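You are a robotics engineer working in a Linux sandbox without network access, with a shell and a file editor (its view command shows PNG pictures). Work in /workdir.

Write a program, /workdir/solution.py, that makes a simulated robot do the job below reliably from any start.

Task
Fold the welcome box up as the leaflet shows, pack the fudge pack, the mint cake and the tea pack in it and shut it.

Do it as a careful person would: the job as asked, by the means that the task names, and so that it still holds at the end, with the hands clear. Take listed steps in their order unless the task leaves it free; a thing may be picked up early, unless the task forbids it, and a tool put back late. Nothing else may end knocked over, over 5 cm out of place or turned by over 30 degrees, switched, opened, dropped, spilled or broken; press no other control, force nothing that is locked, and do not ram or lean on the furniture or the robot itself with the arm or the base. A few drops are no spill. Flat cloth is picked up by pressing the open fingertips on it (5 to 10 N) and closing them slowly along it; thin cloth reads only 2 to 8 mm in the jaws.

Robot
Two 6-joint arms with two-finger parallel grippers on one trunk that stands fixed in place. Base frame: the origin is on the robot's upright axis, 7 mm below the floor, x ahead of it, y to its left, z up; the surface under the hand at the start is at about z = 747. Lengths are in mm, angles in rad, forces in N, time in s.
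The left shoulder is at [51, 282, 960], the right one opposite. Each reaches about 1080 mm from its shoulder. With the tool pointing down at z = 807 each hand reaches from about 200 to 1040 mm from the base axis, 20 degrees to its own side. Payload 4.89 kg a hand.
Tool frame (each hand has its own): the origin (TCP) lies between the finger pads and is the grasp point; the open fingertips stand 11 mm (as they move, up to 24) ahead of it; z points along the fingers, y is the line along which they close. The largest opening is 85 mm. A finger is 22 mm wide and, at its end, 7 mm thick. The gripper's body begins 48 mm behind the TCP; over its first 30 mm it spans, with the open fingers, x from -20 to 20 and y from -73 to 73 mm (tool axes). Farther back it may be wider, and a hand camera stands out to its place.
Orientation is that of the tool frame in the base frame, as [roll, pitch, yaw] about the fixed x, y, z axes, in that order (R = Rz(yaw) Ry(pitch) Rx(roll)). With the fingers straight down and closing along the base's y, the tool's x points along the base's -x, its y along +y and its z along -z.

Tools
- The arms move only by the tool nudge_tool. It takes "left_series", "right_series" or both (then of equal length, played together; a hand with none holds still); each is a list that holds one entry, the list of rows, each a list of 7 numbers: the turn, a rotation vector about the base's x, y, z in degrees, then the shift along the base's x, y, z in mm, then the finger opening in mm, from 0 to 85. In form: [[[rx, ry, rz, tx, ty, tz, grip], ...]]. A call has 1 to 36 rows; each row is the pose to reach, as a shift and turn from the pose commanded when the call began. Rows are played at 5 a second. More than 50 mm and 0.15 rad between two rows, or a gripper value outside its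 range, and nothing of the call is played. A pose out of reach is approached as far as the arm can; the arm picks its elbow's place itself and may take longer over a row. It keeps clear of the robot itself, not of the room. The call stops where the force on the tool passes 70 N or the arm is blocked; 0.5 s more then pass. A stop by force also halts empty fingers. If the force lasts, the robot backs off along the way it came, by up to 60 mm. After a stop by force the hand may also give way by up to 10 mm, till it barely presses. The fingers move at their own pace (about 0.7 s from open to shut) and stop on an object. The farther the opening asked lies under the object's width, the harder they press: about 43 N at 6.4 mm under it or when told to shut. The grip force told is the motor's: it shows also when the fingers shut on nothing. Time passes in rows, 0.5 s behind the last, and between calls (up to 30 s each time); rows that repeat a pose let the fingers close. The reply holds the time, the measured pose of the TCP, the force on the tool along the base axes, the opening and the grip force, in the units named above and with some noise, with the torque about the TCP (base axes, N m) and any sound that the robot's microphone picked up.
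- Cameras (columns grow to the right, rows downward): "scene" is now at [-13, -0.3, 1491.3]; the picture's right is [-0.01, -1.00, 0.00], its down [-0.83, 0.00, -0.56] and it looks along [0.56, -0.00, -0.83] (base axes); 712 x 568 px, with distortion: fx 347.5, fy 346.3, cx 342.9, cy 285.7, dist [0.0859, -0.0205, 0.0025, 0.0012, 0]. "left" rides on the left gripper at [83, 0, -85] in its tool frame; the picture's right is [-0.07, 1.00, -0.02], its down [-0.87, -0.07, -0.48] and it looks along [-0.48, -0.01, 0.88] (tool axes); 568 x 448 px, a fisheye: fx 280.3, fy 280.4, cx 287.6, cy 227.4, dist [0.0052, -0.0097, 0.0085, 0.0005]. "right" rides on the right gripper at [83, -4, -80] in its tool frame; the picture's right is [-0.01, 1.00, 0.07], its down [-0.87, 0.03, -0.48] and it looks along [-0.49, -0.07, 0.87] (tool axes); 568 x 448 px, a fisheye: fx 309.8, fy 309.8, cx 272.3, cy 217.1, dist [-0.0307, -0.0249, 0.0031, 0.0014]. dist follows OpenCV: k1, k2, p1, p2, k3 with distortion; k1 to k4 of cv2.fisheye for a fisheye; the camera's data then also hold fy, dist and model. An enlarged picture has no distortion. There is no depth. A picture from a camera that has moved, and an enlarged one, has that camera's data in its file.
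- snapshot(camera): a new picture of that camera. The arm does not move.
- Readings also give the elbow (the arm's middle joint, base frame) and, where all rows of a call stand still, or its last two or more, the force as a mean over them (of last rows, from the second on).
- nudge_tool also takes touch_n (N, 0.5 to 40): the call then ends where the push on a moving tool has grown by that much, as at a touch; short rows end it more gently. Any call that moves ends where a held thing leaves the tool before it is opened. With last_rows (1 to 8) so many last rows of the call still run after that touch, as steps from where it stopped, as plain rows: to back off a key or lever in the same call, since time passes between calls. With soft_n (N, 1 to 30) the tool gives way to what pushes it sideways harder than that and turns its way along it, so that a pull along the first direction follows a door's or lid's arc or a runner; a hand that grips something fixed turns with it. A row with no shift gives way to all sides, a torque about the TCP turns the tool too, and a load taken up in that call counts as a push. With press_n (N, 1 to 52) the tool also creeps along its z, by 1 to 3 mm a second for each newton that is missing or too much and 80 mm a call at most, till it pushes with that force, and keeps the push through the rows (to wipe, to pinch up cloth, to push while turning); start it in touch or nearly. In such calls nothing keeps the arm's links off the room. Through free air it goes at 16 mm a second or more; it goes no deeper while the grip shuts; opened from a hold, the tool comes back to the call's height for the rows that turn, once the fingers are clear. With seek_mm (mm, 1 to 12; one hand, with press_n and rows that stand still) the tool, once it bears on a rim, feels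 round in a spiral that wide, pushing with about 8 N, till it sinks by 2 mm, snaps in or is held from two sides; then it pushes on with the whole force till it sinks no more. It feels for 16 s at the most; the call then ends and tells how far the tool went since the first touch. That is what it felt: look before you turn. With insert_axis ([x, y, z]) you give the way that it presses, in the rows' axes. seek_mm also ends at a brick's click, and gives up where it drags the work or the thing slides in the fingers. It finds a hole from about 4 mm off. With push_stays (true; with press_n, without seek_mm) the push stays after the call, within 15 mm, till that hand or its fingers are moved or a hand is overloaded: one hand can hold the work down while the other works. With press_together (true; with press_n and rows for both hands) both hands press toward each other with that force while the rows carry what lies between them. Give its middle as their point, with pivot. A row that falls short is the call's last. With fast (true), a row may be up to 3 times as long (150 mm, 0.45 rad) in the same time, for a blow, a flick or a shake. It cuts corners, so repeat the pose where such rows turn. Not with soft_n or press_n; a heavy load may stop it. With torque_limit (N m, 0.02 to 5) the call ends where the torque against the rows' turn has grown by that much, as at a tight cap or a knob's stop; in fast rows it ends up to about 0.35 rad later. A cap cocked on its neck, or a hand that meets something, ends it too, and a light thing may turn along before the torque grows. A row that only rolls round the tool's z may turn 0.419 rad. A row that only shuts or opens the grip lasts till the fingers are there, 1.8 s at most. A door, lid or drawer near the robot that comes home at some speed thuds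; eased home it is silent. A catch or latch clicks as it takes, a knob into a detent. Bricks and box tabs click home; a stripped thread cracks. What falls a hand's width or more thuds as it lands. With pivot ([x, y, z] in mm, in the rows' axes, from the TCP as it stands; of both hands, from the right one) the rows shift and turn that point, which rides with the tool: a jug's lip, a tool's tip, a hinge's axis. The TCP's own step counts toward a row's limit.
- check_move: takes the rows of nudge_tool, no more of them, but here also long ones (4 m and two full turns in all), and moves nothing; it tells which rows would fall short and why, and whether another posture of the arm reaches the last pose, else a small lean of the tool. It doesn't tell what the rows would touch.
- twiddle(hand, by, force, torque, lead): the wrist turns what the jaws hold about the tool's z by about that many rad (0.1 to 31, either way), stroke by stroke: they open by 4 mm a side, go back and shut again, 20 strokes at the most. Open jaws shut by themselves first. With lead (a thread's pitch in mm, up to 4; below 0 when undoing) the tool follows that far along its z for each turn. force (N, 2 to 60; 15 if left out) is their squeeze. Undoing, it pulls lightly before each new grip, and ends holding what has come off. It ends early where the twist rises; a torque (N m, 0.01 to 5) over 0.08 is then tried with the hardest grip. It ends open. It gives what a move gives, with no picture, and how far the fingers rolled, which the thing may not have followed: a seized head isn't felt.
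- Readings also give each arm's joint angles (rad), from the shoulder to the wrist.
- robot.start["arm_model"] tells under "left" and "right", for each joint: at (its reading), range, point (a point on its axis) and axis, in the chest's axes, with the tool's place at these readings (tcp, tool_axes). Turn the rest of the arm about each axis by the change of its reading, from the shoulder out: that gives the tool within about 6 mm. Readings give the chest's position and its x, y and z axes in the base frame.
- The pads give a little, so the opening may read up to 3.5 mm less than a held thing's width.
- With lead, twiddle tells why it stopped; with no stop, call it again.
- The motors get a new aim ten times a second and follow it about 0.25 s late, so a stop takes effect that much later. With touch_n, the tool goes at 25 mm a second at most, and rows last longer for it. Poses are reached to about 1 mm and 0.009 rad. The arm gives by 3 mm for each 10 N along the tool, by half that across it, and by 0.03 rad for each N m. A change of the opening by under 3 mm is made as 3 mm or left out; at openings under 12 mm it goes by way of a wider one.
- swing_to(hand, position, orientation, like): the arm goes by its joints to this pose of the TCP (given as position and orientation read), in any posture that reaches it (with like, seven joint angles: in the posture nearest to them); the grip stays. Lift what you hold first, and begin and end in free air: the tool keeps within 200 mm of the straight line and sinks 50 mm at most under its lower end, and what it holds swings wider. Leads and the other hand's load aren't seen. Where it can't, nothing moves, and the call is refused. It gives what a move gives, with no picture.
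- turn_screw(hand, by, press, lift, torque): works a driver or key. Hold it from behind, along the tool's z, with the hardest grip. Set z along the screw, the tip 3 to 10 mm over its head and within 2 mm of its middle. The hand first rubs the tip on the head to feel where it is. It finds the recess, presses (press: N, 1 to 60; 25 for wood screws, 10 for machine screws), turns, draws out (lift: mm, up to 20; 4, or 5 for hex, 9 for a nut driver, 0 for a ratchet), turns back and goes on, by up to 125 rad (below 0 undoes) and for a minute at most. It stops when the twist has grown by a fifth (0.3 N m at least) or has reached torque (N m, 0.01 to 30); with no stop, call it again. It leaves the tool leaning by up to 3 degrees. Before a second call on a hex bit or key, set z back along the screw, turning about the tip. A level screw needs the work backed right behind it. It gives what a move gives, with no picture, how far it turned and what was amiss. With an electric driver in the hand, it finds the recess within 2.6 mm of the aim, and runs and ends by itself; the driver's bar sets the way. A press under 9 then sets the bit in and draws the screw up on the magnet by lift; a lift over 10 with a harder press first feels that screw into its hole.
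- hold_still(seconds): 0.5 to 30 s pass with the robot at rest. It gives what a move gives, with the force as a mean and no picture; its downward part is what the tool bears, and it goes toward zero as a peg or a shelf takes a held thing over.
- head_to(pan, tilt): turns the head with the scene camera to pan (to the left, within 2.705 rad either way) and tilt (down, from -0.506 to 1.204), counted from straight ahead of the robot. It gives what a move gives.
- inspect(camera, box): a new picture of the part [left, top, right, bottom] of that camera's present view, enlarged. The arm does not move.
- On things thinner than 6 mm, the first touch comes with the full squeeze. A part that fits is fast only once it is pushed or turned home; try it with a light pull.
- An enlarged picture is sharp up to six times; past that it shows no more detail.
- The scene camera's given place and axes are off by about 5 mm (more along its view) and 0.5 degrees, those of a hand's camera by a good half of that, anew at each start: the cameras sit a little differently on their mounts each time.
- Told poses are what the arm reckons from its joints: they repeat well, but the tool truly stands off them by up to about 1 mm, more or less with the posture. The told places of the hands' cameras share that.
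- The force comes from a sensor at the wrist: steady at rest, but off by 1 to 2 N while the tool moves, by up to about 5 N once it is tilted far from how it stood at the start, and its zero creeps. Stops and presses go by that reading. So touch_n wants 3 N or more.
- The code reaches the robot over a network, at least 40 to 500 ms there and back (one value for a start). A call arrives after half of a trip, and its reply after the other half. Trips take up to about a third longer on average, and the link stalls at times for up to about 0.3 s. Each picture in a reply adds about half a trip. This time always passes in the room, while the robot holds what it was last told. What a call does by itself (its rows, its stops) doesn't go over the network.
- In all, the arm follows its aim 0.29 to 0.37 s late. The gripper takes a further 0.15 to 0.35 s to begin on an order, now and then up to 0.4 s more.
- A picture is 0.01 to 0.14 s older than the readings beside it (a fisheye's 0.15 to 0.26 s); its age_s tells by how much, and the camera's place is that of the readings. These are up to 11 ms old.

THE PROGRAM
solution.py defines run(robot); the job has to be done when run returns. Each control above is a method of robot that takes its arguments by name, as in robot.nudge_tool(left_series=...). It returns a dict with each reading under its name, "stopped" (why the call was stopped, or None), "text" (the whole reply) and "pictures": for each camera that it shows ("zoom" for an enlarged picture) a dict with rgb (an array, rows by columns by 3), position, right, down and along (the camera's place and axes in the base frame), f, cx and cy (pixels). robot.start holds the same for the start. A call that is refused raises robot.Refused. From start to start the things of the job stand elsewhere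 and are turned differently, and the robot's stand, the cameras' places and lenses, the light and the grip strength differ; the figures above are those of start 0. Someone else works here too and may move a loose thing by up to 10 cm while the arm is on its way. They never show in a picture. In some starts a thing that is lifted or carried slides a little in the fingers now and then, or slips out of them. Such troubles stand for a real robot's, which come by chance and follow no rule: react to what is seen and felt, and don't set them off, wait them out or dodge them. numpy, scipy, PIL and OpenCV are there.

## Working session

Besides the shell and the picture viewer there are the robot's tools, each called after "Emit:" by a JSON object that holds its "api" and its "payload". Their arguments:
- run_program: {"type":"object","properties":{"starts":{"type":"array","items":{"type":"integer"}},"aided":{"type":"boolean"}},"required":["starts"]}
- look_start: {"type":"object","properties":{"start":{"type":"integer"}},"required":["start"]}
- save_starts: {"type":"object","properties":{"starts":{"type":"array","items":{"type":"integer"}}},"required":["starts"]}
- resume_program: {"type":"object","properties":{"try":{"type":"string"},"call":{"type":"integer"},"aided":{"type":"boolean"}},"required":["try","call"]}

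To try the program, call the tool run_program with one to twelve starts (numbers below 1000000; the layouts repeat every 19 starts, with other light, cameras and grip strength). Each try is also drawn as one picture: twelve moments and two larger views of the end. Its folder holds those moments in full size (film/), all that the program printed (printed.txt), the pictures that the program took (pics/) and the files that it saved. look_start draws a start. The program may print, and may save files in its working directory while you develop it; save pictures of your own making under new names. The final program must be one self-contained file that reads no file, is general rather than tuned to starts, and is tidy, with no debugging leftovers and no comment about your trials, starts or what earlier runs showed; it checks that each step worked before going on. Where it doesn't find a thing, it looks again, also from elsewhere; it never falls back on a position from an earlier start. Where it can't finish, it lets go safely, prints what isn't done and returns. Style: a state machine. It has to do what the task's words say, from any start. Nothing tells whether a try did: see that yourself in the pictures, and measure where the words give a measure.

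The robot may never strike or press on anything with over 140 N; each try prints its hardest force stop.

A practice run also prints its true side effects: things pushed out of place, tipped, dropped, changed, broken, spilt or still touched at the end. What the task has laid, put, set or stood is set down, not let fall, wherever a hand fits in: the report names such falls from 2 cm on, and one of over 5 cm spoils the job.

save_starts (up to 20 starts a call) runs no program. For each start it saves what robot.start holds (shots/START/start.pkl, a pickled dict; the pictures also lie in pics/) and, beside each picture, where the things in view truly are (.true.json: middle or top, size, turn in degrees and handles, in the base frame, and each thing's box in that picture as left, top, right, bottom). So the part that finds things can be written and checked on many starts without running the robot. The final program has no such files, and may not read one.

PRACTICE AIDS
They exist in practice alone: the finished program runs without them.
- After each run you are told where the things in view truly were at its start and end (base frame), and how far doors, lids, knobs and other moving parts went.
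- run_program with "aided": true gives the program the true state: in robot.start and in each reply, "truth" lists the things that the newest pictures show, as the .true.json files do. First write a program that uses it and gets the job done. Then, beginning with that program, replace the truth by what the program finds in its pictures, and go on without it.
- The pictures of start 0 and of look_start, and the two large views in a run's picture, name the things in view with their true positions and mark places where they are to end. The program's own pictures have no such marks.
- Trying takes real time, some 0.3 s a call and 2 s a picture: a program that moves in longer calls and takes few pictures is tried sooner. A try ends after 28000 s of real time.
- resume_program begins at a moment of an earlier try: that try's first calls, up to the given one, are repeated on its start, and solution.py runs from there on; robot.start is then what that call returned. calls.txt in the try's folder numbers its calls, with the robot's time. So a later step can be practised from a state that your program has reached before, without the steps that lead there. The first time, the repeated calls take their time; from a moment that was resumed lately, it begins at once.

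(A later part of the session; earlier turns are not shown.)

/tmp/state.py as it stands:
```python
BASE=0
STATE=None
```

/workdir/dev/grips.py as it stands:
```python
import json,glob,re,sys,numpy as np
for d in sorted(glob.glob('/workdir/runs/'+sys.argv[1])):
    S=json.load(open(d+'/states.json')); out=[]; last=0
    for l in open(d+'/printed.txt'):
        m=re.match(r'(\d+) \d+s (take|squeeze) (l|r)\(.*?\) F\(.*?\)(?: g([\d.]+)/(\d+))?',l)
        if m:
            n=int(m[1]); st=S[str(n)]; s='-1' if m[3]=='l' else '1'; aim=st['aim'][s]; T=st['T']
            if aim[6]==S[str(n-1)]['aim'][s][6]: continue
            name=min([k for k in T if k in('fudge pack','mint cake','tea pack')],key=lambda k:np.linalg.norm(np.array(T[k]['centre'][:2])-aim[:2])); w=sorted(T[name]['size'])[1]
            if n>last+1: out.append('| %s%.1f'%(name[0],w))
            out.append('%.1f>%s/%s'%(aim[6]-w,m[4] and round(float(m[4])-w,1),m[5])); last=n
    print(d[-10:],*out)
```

View /tmp/a.png

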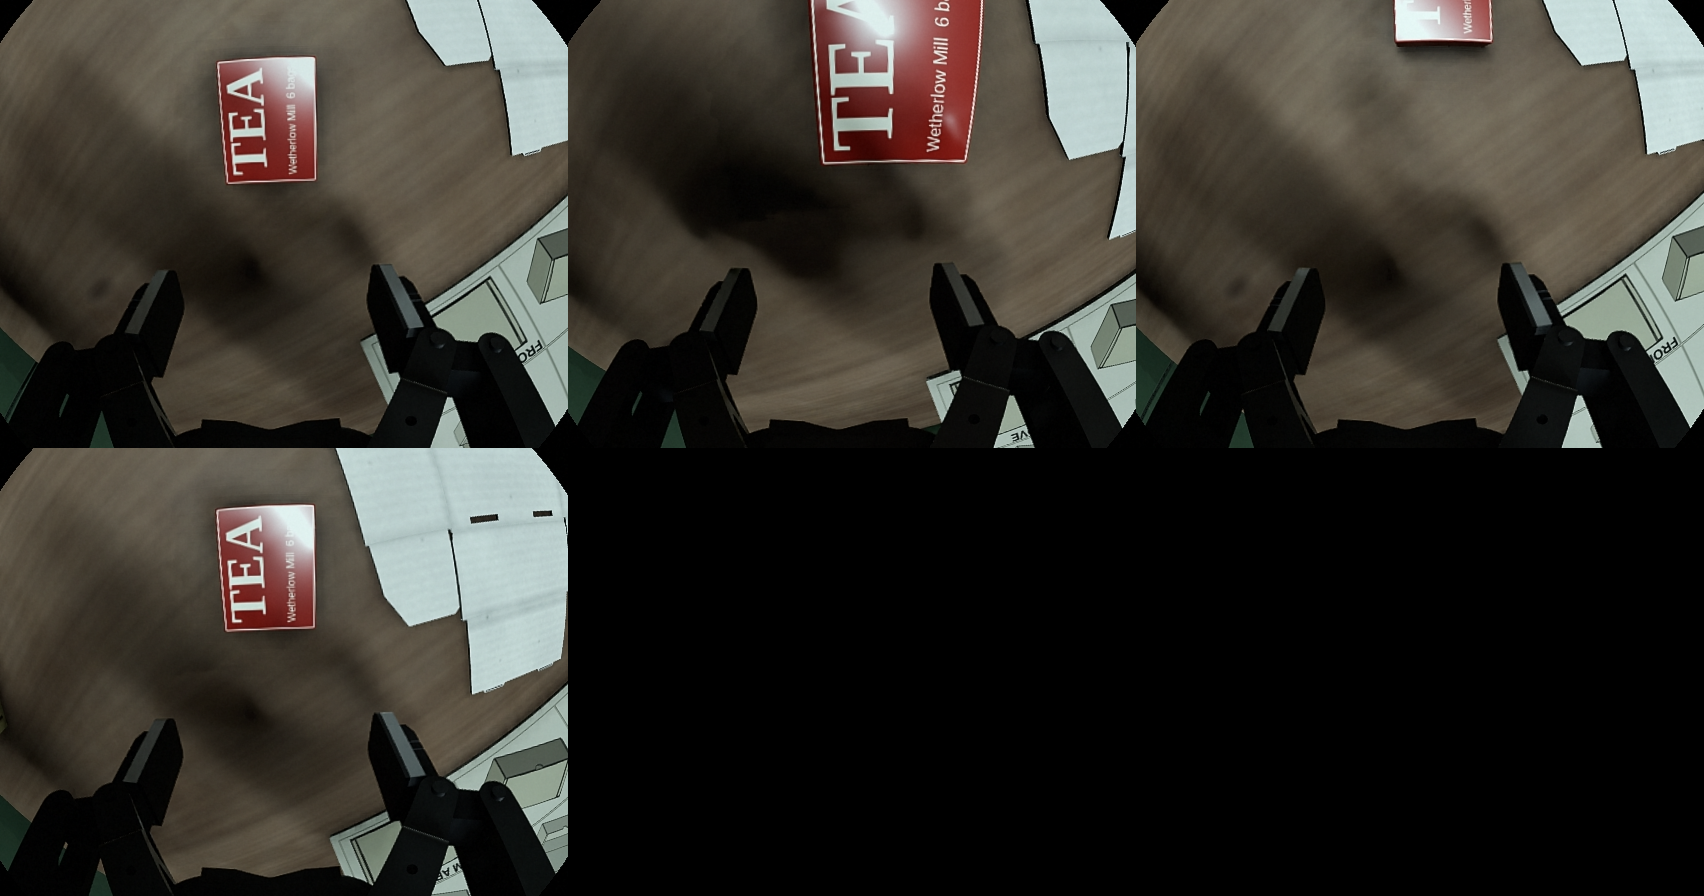

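```bash
cd /workdir && wc -l src/*.py solution.py && cat dev/build.sh dev/sum.sh dev/main.py
```

```text
   201 src/10_motion.py
    87 src/20_model.py
   376 src/30_sight.py
   106 src/40_site.py
   398 src/50_folding.py
   146 src/55_packing.py
   358 src/60_job.py
  1780 solution.py
  3452 total
cd /workdir
python3 - "$@" <<'P' > /tmp/state.py
import sys,json,glob,base64,os,re
if len(sys.argv)>2:
    d=glob.glob(f'runs/{sys.argv[1]}')[0]
    print('BASE=%s\nSTATE=%r'%(sys.argv[2],json.load(open(d+'/states.json'))[sys.argv[2]]))
    if os.path.exists(d+'/site.npz'): print('MAPS=%r'%base64.b64encode(open(d+'/site.npz','rb').read()))
    else: print(*re.findall(r'^MAPS=.*',open(d+'/solution.py').read(),re.M))
else: print('BASE=0\nSTATE=None')
P
cat src/*.py dev/hooks.py /tmp/state.py dev/main.py > solution.py; python3 -m py_compile solution.py; date
# sum.sh run: outcome and troubles of each start
for d in /workdir/runs/$1_start*; do echo "== ${d##*start} $(grep '# site' $d/printed.txt | tr -s ' ' | cut -c7-)"; awk '/^[0-9]+ /{n=$1} /^(Trouble|Not done|The box|Traceback|[A-Za-z]*Error)/{sub(/Trouble with /,""); if($0!=p)print " ",n,substr($0,1,150); p=$0}' $d/printed.txt; done
ORACLE=False
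def main(j): j.run(STATE['state'] if STATE else 'find_blank')
```

Emit:
{"api": "run_program", "payload": {"starts": [14,0,2,4,5,7], "aided": true}}

```text
start 14: the program ran to its end; ended at 1021 s after 398 calls; force stops 0; side effects: ww fudge broken; ww mint broken; picture: runs/064_start14/film.png
truly, at the start (base frame, mm): welcome box middle [685.0, 77.0, 734.0], turned -97.0 degrees; fudge pack middle [737.0, -354.0, 743.0], turned -48.0 degrees; welcome box inside top [689.0, 76.0, 735.0], turned -97.0 degrees; mint cake middle [757.0, 368.0, 740.0], turned -46.0 degrees; tea pack middle [835.0, -207.0, 744.0], turned -119.0 degrees; welcome box left inner wall middle [711.0, 279.0, 734.0], turned to 0.0 degrees (shut 90.0, open 0.0); welcome box left wall top middle [707.0, 245.0, 734.0], turned to 0.0 degrees (shut 90.0, open 0.0); welcome box left outer wall middle [703.0, 211.0, 734.0], turned to 0.0 degrees (shut 90.0, open 0.0); welcome box left front ear middle [608.0, 216.0, 734.0], turned to -0.0 degrees (shut 90.0, open 0.0); welcome box left back ear middle [795.0, 192.0, 734.0], turned to 0.0 degrees (shut 90.0, open 0.0); welcome box left lid wing middle [889.0, 167.0, 734.0], turned to 0.0 degrees (shut 90.0, open 0.0); welcome box front wall middle [591.0, 89.0, 734.0], turned to 0.0 degrees (shut 90.0, open 0.0); welcome box back wall middle [780.0, 65.0, 734.0], turned to -0.0 degrees (shut 90.0, open 0.0); welcome box right inner wall middle [660.0, -126.0, 734.0], turned to 0.0 degrees (shut 90.0, open 0.0); welcome box right wall top middle [664.0, -92.0, 734.0], turned to 0.0 degrees (shut 90.0, open 0.0); welcome box lid middle [873.0, 53.0, 734.0], turned to -0.0 degrees (shut 90.0, open 0.0)
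truly, at the end (base frame, mm): welcome box middle [701.0, -154.0, 734.0], turned -109.0 degrees; fudge pack middle [679.0, -216.0, 746.0], turned -20.0 degrees; welcome box inside top [705.0, -156.0, 735.0], turned -109.0 degrees; mint cake middle [727.0, -93.0, 743.0], turned -24.0 degrees; tea pack middle [700.0, -152.0, 747.0], turned 161.0 degrees; welcome box right wall top middle [668.0, -249.0, 797.0], turned to 83.5 degrees (shut 90.0, open 0.0); welcome box right front ear middle [634.0, -237.0, 764.0], turned to 89.6 degrees (shut 90.0, open 0.0); welcome box right outer wall middle [667.0, -252.0, 765.0], turned to 89.6 degrees (shut 90.0, open 0.0); welcome box right lid wing middle [670.0, -241.0, 772.0], turned to 89.0 degrees (shut 90.0, open 0.0); welcome box right inner wall middle [669.0, -245.0, 766.0], turned to 95.9 degrees (shut 90.0, open 0.0)
truly, parts that move: welcome box left inner wall turns from 90 (shut) to 0 (open) degrees: 0 at the start, 0 to 108.6 on the way, 96.7 at the end; welcome box left wall top turns from 90 (shut) to 0 (open) degrees: 0 at the start, 0 to 99.1 on the way, 82.6 at the end; welcome box left outer wall turns from 90 (shut) to 0 (open) degrees: 0 at the start, 0 to 90.4 on the way, 89.6 at the end; welcome box left front ear turns from 90 (shut) to 0 (open) degrees: -0 at the start, -19.9 to 162 on the way, 89.6 at the end; welcome box left back ear turns from 90 (shut) to 0 (open) degrees: 0 at the start, -27.3 to 158.5 on the way, 89.6 at the end; welcome box left lid wing turns from 90 (shut) to 0 (open) degrees: 0 at the start, -0.2 to 96.3 on the way, 89 at the end; welcome box front wall turns from 90 (shut) to 0 (open) degrees: 0 at the start, 0 to 143.5 on the way, 89.1 at the end; welcome box back wall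 turns from 90 (shut) to 0 (open) degrees: -0 at the start, -0 to 147.3 on the way, 91.2 at the end

start 0: the program ran to its end; ended at 767 s after 325 calls; force stops 0; side effects: none; picture: runs/064_start0/film.png
truly, at the start (base frame, mm): welcome box middle [429.0, -17.0, 749.0], turned -107.0 degrees; fudge pack middle [436.0, 345.0, 758.0], turned -34.0 degrees; welcome box inside top [433.0, -18.0, 750.0], turned -107.0 degrees; mint cake middle [633.0, -325.0, 755.0], turned 140.0 degrees; tea pack middle [504.0, -369.0, 759.0], turned 72.0 degrees; welcome box left inner wall middle [490.0, 178.0, 749.0], turned to 0.0 degrees (shut 90.0, open 0.0); welcome box left back ear middle [557.0, 78.0, 749.0], turned to 0.0 degrees (shut 90.0, open 0.0); welcome box left lid wing middle [645.0, 37.0, 749.0], turned to 0.0 degrees (shut 90.0, open 0.0); welcome box left wall top middle [479.0, 145.0, 749.0], turned to 0.0 degrees (shut 90.0, open 0.0); welcome box right lid wing middle [577.0, -184.0, 749.0], turned to 0.0 degrees (shut 90.0, open 0.0); welcome box left outer wall middle [469.0, 112.0, 749.0], turned to 0.0 degrees (shut 90.0, open 0.0); welcome box right back ear middle [481.0, -168.0, 749.0], turned to 0.0 degrees (shut 90.0, open 0.0); masking tape middle [874.0, 433.0, 759.0], turned -77.0 degrees; box leaflet middle [906.0, -10.0, 880.0], turned -89.0 degrees; welcome box right inner wall middle [368.0, -212.0, 749.0], turned to 0.0 degrees (shut 90.0, open 0.0); welcome box right wall top middle [379.0, -179.0, 749.0], turned to 0.0 degrees (shut 90.0, open 0.0)
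truly, at the end (base frame, mm): welcome box middle [571.0, 19.0, 749.0], turned -90.0 degrees; fudge pack middle [570.0, 84.0, 761.0], turned 1.0 degrees; mint cake middle [573.0, -44.0, 758.0], turned -176.0 degrees; welcome box left wall top middle [570.0, 119.0, 812.0], turned to 85.8 degrees (shut 90.0, open 0.0); welcome box left front ear middle [534.0, 119.0, 779.0], turned to 89.6 degrees (shut 90.0, open 0.0); welcome box left outer wall middle [570.0, 122.0, 781.0], turned to 89.6 degrees (shut 90.0, open 0.0); welcome box left lid wing middle [570.0, 111.0, 787.0], turned to 89.0 degrees (shut 90.0, open 0.0); welcome box left inner wall middle [570.0, 115.0, 781.0], turned to 93.5 degrees (shut 90.0, open 0.0); welcome box right wall top middle [571.0, -81.0, 812.0], turned to 84.7 degrees (shut 90.0, open 0.0); welcome box right front ear middle [536.0, -81.0, 779.0], turned to 89.6 degrees (shut 90.0, open 0.0)
truly, parts that move: welcome box left inner wall turns from 90 (shut) to 0 (open) degrees: 0 at the start, 0 to 106.6 on the way, 93.5 at the end; welcome box left back ear turns from 90 (shut) to 0 (open) degrees: 0 at the start, -27.8 to 160.2 on the way, 89.6 at the end; welcome box left lid wing turns from 90 (shut) to 0 (open) degrees: 0 at the start, 0 to 96.4 on the way, 89 at the end; welcome box left wall top turns from 90 (shut) to 0 (open) degrees: 0 at the start, -0.1 to 99.1 on the way, 85.8 at the end; welcome box right lid wing turns from 90 (shut) to 0 (open) degrees: 0 at the start, 0 to 95.9 on the way, 89 at the end; welcome box left outer wall turns from 90 (shut) to 0 (open) degrees: 0 at the start, 0 to 90.4 on the way, 89.6 at the end; welcome box right back ear turns from 90 (shut) to 0 (open) degrees: 0 at the start, -27.8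 to 158.2 on the way, 89.6 at the end; welcome box right inner wall turns from 90 (shut) to 0 (open) degrees: 0 at the start, 0 to 108.6 on the way, 94.6 at the end

start 2: the program ran to its end; ended at 864 s after 371 calls; force stops 0; side effects: none; picture: runs/064_start2/film.png
truly, at the start (base frame, mm): welcome box middle [415.0, 37.0, 741.0], turned -70.0 degrees; fudge pack middle [492.0, 381.0, 751.0], turned -27.0 degrees; welcome box inside top [419.0, 39.0, 743.0], turned -70.0 degrees; mint cake middle [639.0, -301.0, 748.0], turned -58.0 degrees; tea pack middle [400.0, -251.0, 751.0], turned -123.0 degrees; welcome box left lid wing middle [554.0, 211.0, 741.0], turned to 0.0 degrees (shut 90.0, open 0.0); welcome box left back ear middle [459.0, 190.0, 741.0], turned to 0.0 degrees (shut 90.0, open 0.0); welcome box lid middle [593.0, 102.0, 741.0], turned to 0.0 degrees (shut 90.0, open 0.0); welcome box back wall middle [505.0, 70.0, 741.0], turned to -0.0 degrees (shut 90.0, open 0.0); welcome box right inner wall middle [485.0, -155.0, 741.0], turned to 0.0 degrees (shut 90.0, open 0.0); welcome box tuck flap middle [678.0, 133.0, 741.0], turned to -0.0 degrees (shut 90.0, open 0.0); welcome box right wall top middle [473.0, -122.0, 741.0], turned to 0.0 degrees (shut 90.0, open 0.0); welcome box left outer wall middle [368.0, 164.0, 741.0], turned to 0.0 degrees (shut 90.0, open 0.0); welcome box left wall top middle [356.0, 197.0, 741.0], turned to 0.0 degrees (shut 90.0, open 0.0); welcome box right outer wall middle [461.0, -90.0, 741.0], turned to 0.0 degrees (shut 90.0, open 0.0); welcome box left inner wall middle [345.0, 229.0, 741.0], turned to 0.0 degrees (shut 90.0, open 0.0)
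truly, at the end (base frame, mm): welcome box middle [571.0, 39.0, 741.0], turned -87.0 degrees; fudge pack middle [566.0, 103.0, 754.0], turned 5.0 degrees; mint cake middle [577.0, -20.0, 751.0], turned 8.0 degrees; welcome box left wall top middle [565.0, 139.0, 804.0], turned to 86.4 degrees (shut 90.0, open 0.0); welcome box left front ear middle [529.0, 137.0, 772.0], turned to 89.6 degrees (shut 90.0, open 0.0); welcome box left outer wall middle [565.0, 142.0, 773.0], turned to 89.6 degrees (shut 90.0, open 0.0); welcome box left lid wing middle [564.0, 131.0, 780.0], turned to 89.0 degrees (shut 90.0, open 0.0); welcome box left inner wall middle [565.0, 135.0, 774.0], turned to 93.0 degrees (shut 90.0, open 0.0)
truly, parts that move: welcome box left lid wing turns from 90 (shut) to 0 (open) degrees: 0 at the start, 0 to 95.8 on the way, 89 at the end; welcome box left back ear turns from 90 (shut) to 0 (open) degrees: 0 at the start, -27.8 to 159.6 on the way, 89.6 at the end; welcome box lid turns from 90 (shut) to 0 (open) degrees: 0 at the start, -23.3 to 89.5 on the way, 89.5 at the end; welcome box back wall turns from 90 (shut) to 0 (open) degrees: -0 at the start, -0 to 147.9 on the way, 91.2 at the end; welcome box right inner wall turns from 90 (shut) to 0 (open) degrees: 0 at the start, 0 to 108.9 on the way, 93.3 at the end; welcome box tuck flap turns from 90 (shut) to 0 (open) degrees: -0 at the start, -3.6 to 108.5 on the way, 90.1 at the end; welcome box right wall top turns from 90 (shut) to 0 (open) degrees: 0 at the start, -0.1 to 99 on the way, 86.1 at the end; welcome box left outer wall turns from 90 (shut) to 0 (open) degrees: 0 at the start, 0 to 90.4 on the way, 89.6 at the end

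start 4: the program ran to its end; ended at 740 s after 321 calls; force stops 0; side effects: none; picture: runs/064_start4/film.png
truly, at the start (base frame, mm): welcome box middle [524.0, -20.0, 732.0], turned -80.0 degrees; fudge pack middle [486.0, 320.0, 741.0], turned -117.0 degrees; welcome box inside top [528.0, -19.0, 733.0], turned -80.0 degrees; mint cake middle [655.0, -340.0, 738.0], turned -30.0 degrees; tea pack middle [831.0, -216.0, 742.0], turned -159.0 degrees; welcome box left back ear middle [596.0, 123.0, 732.0], turned to 0.0 degrees (shut 90.0, open 0.0); welcome box left inner wall middle [490.0, 181.0, 732.0], turned to 0.0 degrees (shut 90.0, open 0.0); welcome box left wall top middle [496.0, 148.0, 732.0], turned to 0.0 degrees (shut 90.0, open 0.0); welcome box left outer wall middle [502.0, 113.0, 732.0], turned to 0.0 degrees (shut 90.0, open 0.0); welcome box left lid wing middle [693.0, 126.0, 732.0], turned to 0.0 degrees (shut 90.0, open 0.0); welcome box right inner wall middle [558.0, -221.0, 732.0], turned to 0.0 degrees (shut 90.0, open 0.0); welcome box right wall top middle [553.0, -187.0, 732.0], turned to 0.0 degrees (shut 90.0, open 0.0); welcome box back wall middle [619.0, -4.0, 732.0], turned to -0.0 degrees (shut 90.0, open 0.0); welcome box left front ear middle [410.0, 91.0, 732.0], turned to -0.0 degrees (shut 90.0, open 0.0); welcome box lid middle [711.0, 12.0, 732.0], turned to 0.0 degrees (shut 90.0, open 0.0); welcome box right outer wall middle [547.0, -153.0, 732.0], turned to 0.0 degrees (shut 90.0, open 0.0)
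truly, at the end (base frame, mm): welcome box middle [569.0, -21.0, 732.0], turned -90.0 degrees; fudge pack middle [569.0, 39.0, 744.0], turned -179.0 degrees; mint cake middle [575.0, -85.0, 741.0], turned 5.0 degrees; welcome box right wall top middle [569.0, -122.0, 795.0], turned to 85.5 degrees (shut 90.0, open 0.0); welcome box right front ear middle [534.0, -121.0, 763.0], turned to 89.6 degrees (shut 90.0, open 0.0); welcome box right outer wall middle [569.0, -125.0, 764.0], turned to 89.6 degrees (shut 90.0, open 0.0); welcome box right lid wing middle [569.0, -114.0, 770.0], turned to 89.0 degrees (shut 90.0, open 0.0); welcome box right inner wall middle [569.0, -118.0, 765.0], turned to 93.8 degrees (shut 90.0, open 0.0); welcome box left wall top middle [569.0, 79.0, 795.0], turned to 84.5 degrees (shut 90.0, open 0.0); welcome box left front ear middle [533.0, 79.0, 763.0], turned to 89.6 degrees (shut 90.0, open 0.0)
truly, parts that move: welcome box left back ear turns from 90 (shut) to 0 (open) degrees: 0 at the start, -27.8 to 159.4 on the way, 89.6 at the end; welcome box left inner wall turns from 90 (shut) to 0 (open) degrees: 0 at the start, 0 to 109.1 on the way, 94.8 at the end; welcome box left wall top turns from 90 (shut) to 0 (open) degrees: 0 at the start, -0.1 to 99.2 on the way, 84.5 at the end; welcome box left outer wall turns from 90 (shut) to 0 (open) degrees: 0 at the start, 0 to 90.4 on the way, 89.6 at the end; welcome box left lid wing turns from 90 (shut) to 0 (open) degrees: 0 at the start, -1.9 to 95.9 on the way, 89 at the end; welcome box right inner wall turns from 90 (shut) to 0 (open) degrees: 0 at the start, 0 to 108.7 on the way, 93.8 at the end; welcome box right wall top turns from 90 (shut) to 0 (open) degrees: 0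 at the start, -0.1 to 98.8 on the way, 85.5 at the end; welcome box back wall turns from 90 (shut) to 0 (open) degrees: -0 at the start, -0 to 148 on the way, 91.1 at the end

start 5: the program ran to its end; ended at 860 s after 332 calls; force stops 0; side effects: none; picture: runs/064_start5/film.png
truly, at the start (base frame, mm): welcome box middle [387.0, -143.0, 735.0], turned -102.0 degrees; fudge pack middle [582.0, -442.0, 744.0], turned -28.0 degrees; welcome box inside top [391.0, -144.0, 737.0], turned -102.0 degrees; mint cake middle [404.0, -489.0, 742.0], turned -20.0 degrees; tea pack middle [586.0, 243.0, 746.0], turned -76.0 degrees; welcome box left lid wing middle [598.0, -69.0, 735.0], turned to 0.0 degrees (shut 90.0, open 0.0); welcome box right inner wall middle [346.0, -343.0, 735.0], turned to 0.0 degrees (shut 90.0, open 0.0); welcome box right back ear middle [453.0, -288.0, 735.0], turned to 0.0 degrees (shut 90.0, open 0.0); welcome box left back ear middle [506.0, -37.0, 735.0], turned to 0.0 degrees (shut 90.0, open 0.0); welcome box right wall top middle [353.0, -310.0, 735.0], turned to 0.0 degrees (shut 90.0, open 0.0); welcome box right outer wall middle [360.0, -275.0, 735.0], turned to 0.0 degrees (shut 90.0, open 0.0); welcome box right lid wing middle [551.0, -295.0, 735.0], turned to 0.0 degrees (shut 90.0, open 0.0); welcome box lid middle [573.0, -182.0, 735.0], turned to -0.0 degrees (shut 90.0, open 0.0); welcome box tuck flap middle [661.0, -200.0, 735.0], turned to -0.0 degrees (shut 90.0, open 0.0); welcome box left inner wall middle [429.0, 57.0, 735.0], turned to 0.0 degrees (shut 90.0, open 0.0); welcome box left wall top middle [422.0, 23.0, 735.0], turned to 0.0 degrees (shut 90.0, open 0.0)
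truly, at the end (base frame, mm): welcome box middle [582.0, -81.0, 735.0], turned -99.0 degrees; fudge pack middle [573.0, -145.0, 747.0], turned -9.0 degrees; welcome box inside top [586.0, -82.0, 737.0], turned -99.0 degrees; mint cake middle [593.0, -17.0, 745.0], turned -13.0 degrees; tea pack middle [581.0, -78.0, 749.0], turned -9.0 degrees; welcome box right wall top middle [566.0, -180.0, 798.0], turned to 85.6 degrees (shut 90.0, open 0.0); welcome box right outer wall middle [566.0, -184.0, 767.0], turned to 89.6 degrees (shut 90.0, open 0.0); welcome box right lid wing middle [567.0, -172.0, 773.0], turned to 89.0 degrees (shut 90.0, open 0.0); welcome box right inner wall middle [567.0, -176.0, 768.0], turned to 93.7 degrees (shut 90.0, open 0.0); welcome box lid middle [583.0, -81.0, 797.0], turned to 89.9 degrees (shut 90.0, open 0.0); welcome box tuck flap middle [522.0, -71.0, 767.0], turned to 89.7 degrees (shut 90.0, open 0.0)
truly, parts that move: welcome box left lid wing turns from 90 (shut) to 0 (open) degrees: 0 at the start, -1.2 to 97 on the way, 89 at the end; welcome box right inner wall turns from 90 (shut) to 0 (open) degrees: 0 at the start, 0 to 108.7 on the way, 93.7 at the end; welcome box right back ear turns from 90 (shut) to 0 (open) degrees: 0 at the start, -30.2 to 157.2 on the way, 89.6 at the end; welcome box left back ear turns from 90 (shut) to 0 (open) degrees: 0 at the start, -30.2 to 154.6 on the way, 89.6 at the end; welcome box right wall top turns from 90 (shut) to 0 (open) degrees: 0 at the start, -0.1 to 98.6 on the way, 85.6 at the end; welcome box right outer wall turns from 90 (shut) to 0 (open) degrees: 0 at the start, 0 to 90.2 on the way, 89.6 at the end; welcome box right lid wing turns from 90 (shut) to 0 (open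) degrees: 0 at the start, 0 to 94.4 on the way, 89 at the end; welcome box lid turns from 90 (shut) to 0 (open) degrees: -0 at the start, -24.4 to 89.9 on the way, 89.9 at the end

start 7: the program ran to its end; ended at 897 s after 339 calls; force stops 0; side effects: ww mint broken; picture: runs/064_start7/film.png
truly, at the start (base frame, mm): welcome box middle [585.0, -42.0, 746.0], turned -97.0 degrees; fudge pack middle [732.0, -346.0, 756.0], turned 126.0 degrees; welcome box inside top [589.0, -43.0, 747.0], turned -97.0 degrees; mint cake middle [847.0, -276.0, 753.0], turned -89.0 degrees; tea pack middle [624.0, 324.0, 755.0], turned -56.0 degrees; welcome box left front ear middle [508.0, 97.0, 746.0], turned to -0.0 degrees (shut 90.0, open 0.0); welcome box left inner wall middle [611.0, 160.0, 746.0], turned to 0.0 degrees (shut 90.0, open 0.0); welcome box left wall top middle [606.0, 126.0, 746.0], turned to 0.0 degrees (shut 90.0, open 0.0); welcome box left outer wall middle [602.0, 92.0, 746.0], turned to 0.0 degrees (shut 90.0, open 0.0); welcome box right inner wall middle [559.0, -245.0, 746.0], turned to 0.0 degrees (shut 90.0, open 0.0); welcome box left back ear middle [695.0, 74.0, 746.0], turned to 0.0 degrees (shut 90.0, open 0.0); welcome box right wall top middle [564.0, -211.0, 746.0], turned to 0.0 degrees (shut 90.0, open 0.0); welcome box front wall middle [490.0, -30.0, 746.0], turned to 0.0 degrees (shut 90.0, open 0.0); welcome box right outer wall middle [568.0, -176.0, 746.0], turned to 0.0 degrees (shut 90.0, open 0.0); welcome box right back ear middle [662.0, -182.0, 746.0], turned to 0.0 degrees (shut 90.0, open 0.0); welcome box right front ear middle [475.0, -158.0, 746.0], turned to -0.0 degrees (shut 90.0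, open 0.0)
truly, at the end (base frame, mm): welcome box middle [589.0, -23.0, 746.0], turned -94.0 degrees; fudge pack middle [585.0, -89.0, 759.0], turned 176.0 degrees; welcome box inside top [593.0, -24.0, 747.0], turned -94.0 degrees; mint cake middle [594.0, 43.0, 756.0], turned -8.0 degrees; tea pack middle [588.0, -22.0, 758.0], turned -4.0 degrees; welcome box right wall top middle [582.0, -123.0, 809.0], turned to 84.3 degrees (shut 90.0, open 0.0); welcome box right front ear middle [546.0, -121.0, 776.0], turned to 89.6 degrees (shut 90.0, open 0.0); welcome box right outer wall middle [581.0, -127.0, 777.0], turned to 89.6 degrees (shut 90.0, open 0.0); welcome box right lid wing middle [582.0, -116.0, 784.0], turned to 89.0 degrees (shut 90.0, open 0.0); welcome box right inner wall middle [582.0, -120.0, 778.0], turned to 95.0 degrees (shut 90.0, open 0.0)
truly, parts that move: welcome box left front ear turns from 90 (shut) to 0 (open) degrees: -0 at the start, -24.2 to 161.1 on the way, 89.6 at the end; welcome box left inner wall turns from 90 (shut) to 0 (open) degrees: 0 at the start, 0 to 106.3 on the way, 92.7 at the end; welcome box left wall top turns from 90 (shut) to 0 (open) degrees: 0 at the start, -0.1 to 99.2 on the way, 86.6 at the end; welcome box left outer wall turns from 90 (shut) to 0 (open) degrees: 0 at the start, 0 to 90.4 on the way, 89.6 at the end; welcome box right inner wall turns from 90 (shut) to 0 (open) degrees: 0 at the start, 0 to 109.3 on the way, 95 at the end; welcome box left back ear turns from 90 (shut) to 0 (open) degrees: 0 at the start, -27.8 to 160.7 on the way, 89.6 at the end; welcome box right wall top turns from 90 (shut) to 0 (open) degrees: 0 at the start, -0.1 to 98.7 on the way, 84.3 at the end; welcome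 box front wall turns from 90 (shut) to 0 (open) degrees: 0 at the start, 0 to 145.1 on the way, 89.2 at the end
```

```bash
cd /workdir; sh dev/sum.sh 064; python3 dev/grips.py 'runs/064*'; cat src/55_packing.py
```

```text
== 0  1 [455. -20. 746.7] -9.0 [570. 20. 746.7] 0.0
  325 The box is folded, packed and shut.
== 14  1 [ 690. -160. 731.4] -18.0 [ 690. -160. 731.4] -18.0
  398 The box is folded, packed and shut.
== 2  1 [445. 40. 739.] -12.0 [570. 40. 739.] 3.0
  306 packing the fudge pack, the mint cake and the tea pack: the tea pack slipped out
  371 The box is folded, packed and shut.
== 4  1 [550. -20. 730.2] 3.0 [570. -20. 730.2] 0.0
  321 The box is folded, packed and shut.
== 5  1 [ 440. -140. 733.] 0.0 [580. -80. 733.] -9.0
  332 The box is folded, packed and shut.
== 7  1 [585. -40. 743.3] -3.0 [585. -20. 743.3] -3.0
  240 packing the fudge pack, the mint cake and the tea pack: stopped in row 6 (right hand): the held thing left the tool; the commanded pose is now the mea
  339 The box is folded, packed and shut.


class Packing:
    """One hand's moves with a pack, which it holds across its width."""

    PITCH, ROOM, CLEAR, HIGH, GATE_U = 12.0, 22.0, 35.0, 84.0, 275.0
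    GRIP_N = 6.0

    def __init__(self, arms, eyes, box, side, pack):
        self.arms, self.eyes, self.box, self.side, self.pack = arms, eyes, box, side, pack
        self.pitch, self.top = self.PITCH, None

    @property
    def tips(self):
        """How high above the pack's underside the fingertips take hold."""
        return (9.7 if self.pack.name == MIDDLE_PACK else 4.2) + PAD_HALF_WIDTH * abs(sin(self.pitch))

    def at(self, frame, lift, u=0.0, v=0.0, gap=None):
        return frame.pose(u, v, self.tips + lift, pitch=self.pitch, gap=self.arms.aim[self.side][6] if gap is None else gap)

    def viewpoint(self, frame):
        return frame.pose(0, 55, 95, pitch=min(self.pitch, 0), gap=self.pack.width + self.ROOM)

    def gate(self):
        """The place from which the pack goes in, so far out that the turning hand clears the lid's wing."""
        return Frame(*self.box.frame.to_base([self.side * self.GATE_U, 0, 0]), self.box.frame.heading)

    def over_wall(self, u):
        frame = self.box.frame
        return [self.at(frame, self.CLEAR, self.side * 170), self.at(frame, self.HIGH, self.side * 145), self.at(frame, self.HIGH, u, 2)]

    def way_to(self, goal):
        """From the pack's place to just over the goal; to the gate, it leads round the wing."""
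        frame, start = self.box.frame, self.pack.frame
        (u, v, _), (goal_u, goal_v, _) = frame.from_base([start.origin, goal.origin])
        behind = v > goal_v + 100 and abs(u) < abs(goal_u) and self.box.folds["back"] > 45
        corner = [Frame(*frame.to_base([goal_u, v - 40, 0]), start.heading)] if behind else []
        return [self.at(place, self.CLEAR) for place in (start, *corner, goal)]

    def can_bring_to(self, goal):
        """Whether the arm reaches all of the way, with some slack."""
        frame = self.pack.frame
        way = [self.viewpoint(frame), self.at(frame, 50), self.at(frame, 0), *self.way_to(goal), self.at(goal, 0)]
        return all(self.arms.can_reach(self.side, [pose + vec(slack, 0, 0, 0, 0, 0, 0) for pose in way]) for slack in (-10, 8))

    def locate(self):
        """Finds the pack with the hand's camera; returns how far its corners are from where they were expected."""
        view, name, expected = self.eyes.snapshot(HAND[self.side]), self.pack.name, self.pack.frame
        pack = find_pack(view, name, Grid(expected.origin[:2] - 190, expected.origin[:2] + 190, 1.25), self.box)
        if pack is None:
            raise StepFailed(f"the {name} is not where it should be")
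        turned = wrapped(pack.frame.heading - expected.heading, 180)
        pack.frame = Frame(*pack.frame.origin, expected.heading + turned)
        self.pack, self.top = pack, top_print(view, name, pack.frame)
        return np.hypot(np.linalg.norm(pack.frame.origin - expected.origin), 50 * sin(turned))

    def offset_from(self, frame, lift=0.0):
        """How far the hand's camera shows the pack to be from this place."""
        return print_shift(self.top, top_print(self.eyes.snapshot(HAND[self.side]), self.pack.name, frame, lift))

    def line_up(self):
        """Brings the open jaws just over the pack, following it if it has been moved."""
        arms, side = self.arms, self.side
        for _ in range(4):
            arms.move(side, self.viewpoint(self.pack.frame))
            if self.locate() < 18:
                frame, gap = self.pack.frame, self.pack.width + self.ROOM
                arms.move(side, self.at(frame, 50, gap=gap), self.at(frame, 26, gap=gap))
                if self.offset_from(frame) < 6:
                    return
        raise StepFailed(f"the {self.pack.name} does not stay put")

    def take(self):
        arms, side = self.arms, self.side
        self.line_up()
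        frame = self.pack.frame
        if arms.move(side, self.at(frame, 0), touch_n=5) and frame.from_base(arms.aim[side][:3])[2] > self.tips + 3:
            raise StepFailed(f"a finger met something beside the {self.pack.name}")
        self.squeeze()

    def squeeze(self):
        """Packs dent easily, so the jaws close in small steps, each from a little way back."""
        arms, side = self.arms, self.side
        gap = self.pack.width + (2.5 if self.pack.name == MIDDLE_PACK else 0.0)
        while gap > self.pack.width - 16:
            arms.move(side, *[vec(*arms.aim[side][:6], gap + back) for back in [3.3] * 3 + [0] * 6])
            force = arms.read(side, "grip_force")
            if force > self.GRIP_N:
                self.pack.width, arms.carrying = arms.read(side, "finger_gap") + 1, True
                return
            gap -= np.interp(force, [1, 5], [1.6, 0.8])
        raise StepFailed(f"the jaws found no {self.pack.name}")

    def is_held(self):
        return self.arms.read(self.side, "grip_force") > 2

    def carry(self, *poses):
        self.arms.move(self.side, *poses, speed=150)
        if not self.is_held():
            raise StepFailed(f"the {self.pack.name} slipped out")

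    def set_down(self, frame, floor=0.0, u=0.0, v=0.0, leeway=13.0):
        arms, side = self.arms, self.side
        arms.move(side, self.at(frame, floor - 3, u, v), touch_n=3.5)
        if frame.from_base(arms.aim[side][:3])[2] > floor + self.tips + leeway:
            raise StepFailed(f"the {self.pack.name} met something on its way down")
        arms.carrying = False
        arms.grip(side, self.pack.width + 8)
        arms.move(side, self.at(frame, floor + 38, u, v))

    @contextmanager
    def holding(self, goal):
        """Takes the pack; if something then goes wrong, it is laid back where it was."""
        self.take()
        try:
            yield
        except StepFailed:
            if self.is_held():
                u, v, _ = self.box.frame.from_base(self.arms.aim[self.side][:3])
                way_out = self.over_wall(u)[::-1] if abs(u) < 170 and abs(v) < 30 else []
                self.carry(*way_out, *self.way_to(goal)[::-1])
                self.set_down(self.pack.frame, leeway=np.inf)
            raise

    def put_aside(self, spot):
        """Moves the pack without turning it, leaning the hand if nothing else reaches."""
        origin, lying = self.pack.frame.origin, self.pack.frame.heading
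        for self.pitch, heading in itertools.product((self.PITCH, -10, 28, -28), (lying, wrapped(lying + 180))):
            self.pack.frame, goal = Frame(*origin, heading), Frame(*spot, heading)
            if abs(heading) < 135 and self.can_bring_to(goal):
                with self.holding(goal):
                    self.carry(*self.way_to(goal), self.at(goal, 22))
                    self.set_down(goal)
                return
        raise StepFailed(f"the {self.pack.name} is out of reach")

    def put_in_box(self, u, confirm_place):
        frame = self.box.frame
        with self.holding(self.gate()):
            self.carry(*self.way_to(self.gate()))
            confirm_place()
            self.carry(*self.over_wall(u))
            if self.offset_from(Frame(*frame.to_base([u, 2, 0]), frame.heading), self.HIGH) > 10:
                raise StepFailed(f"the {self.pack.name} slid in the jaws")
            self.set_down(frame, CARD, u, 2, leeway=18)
        self.arms.move(self.side, self.at(frame, 95, u, -5))
```

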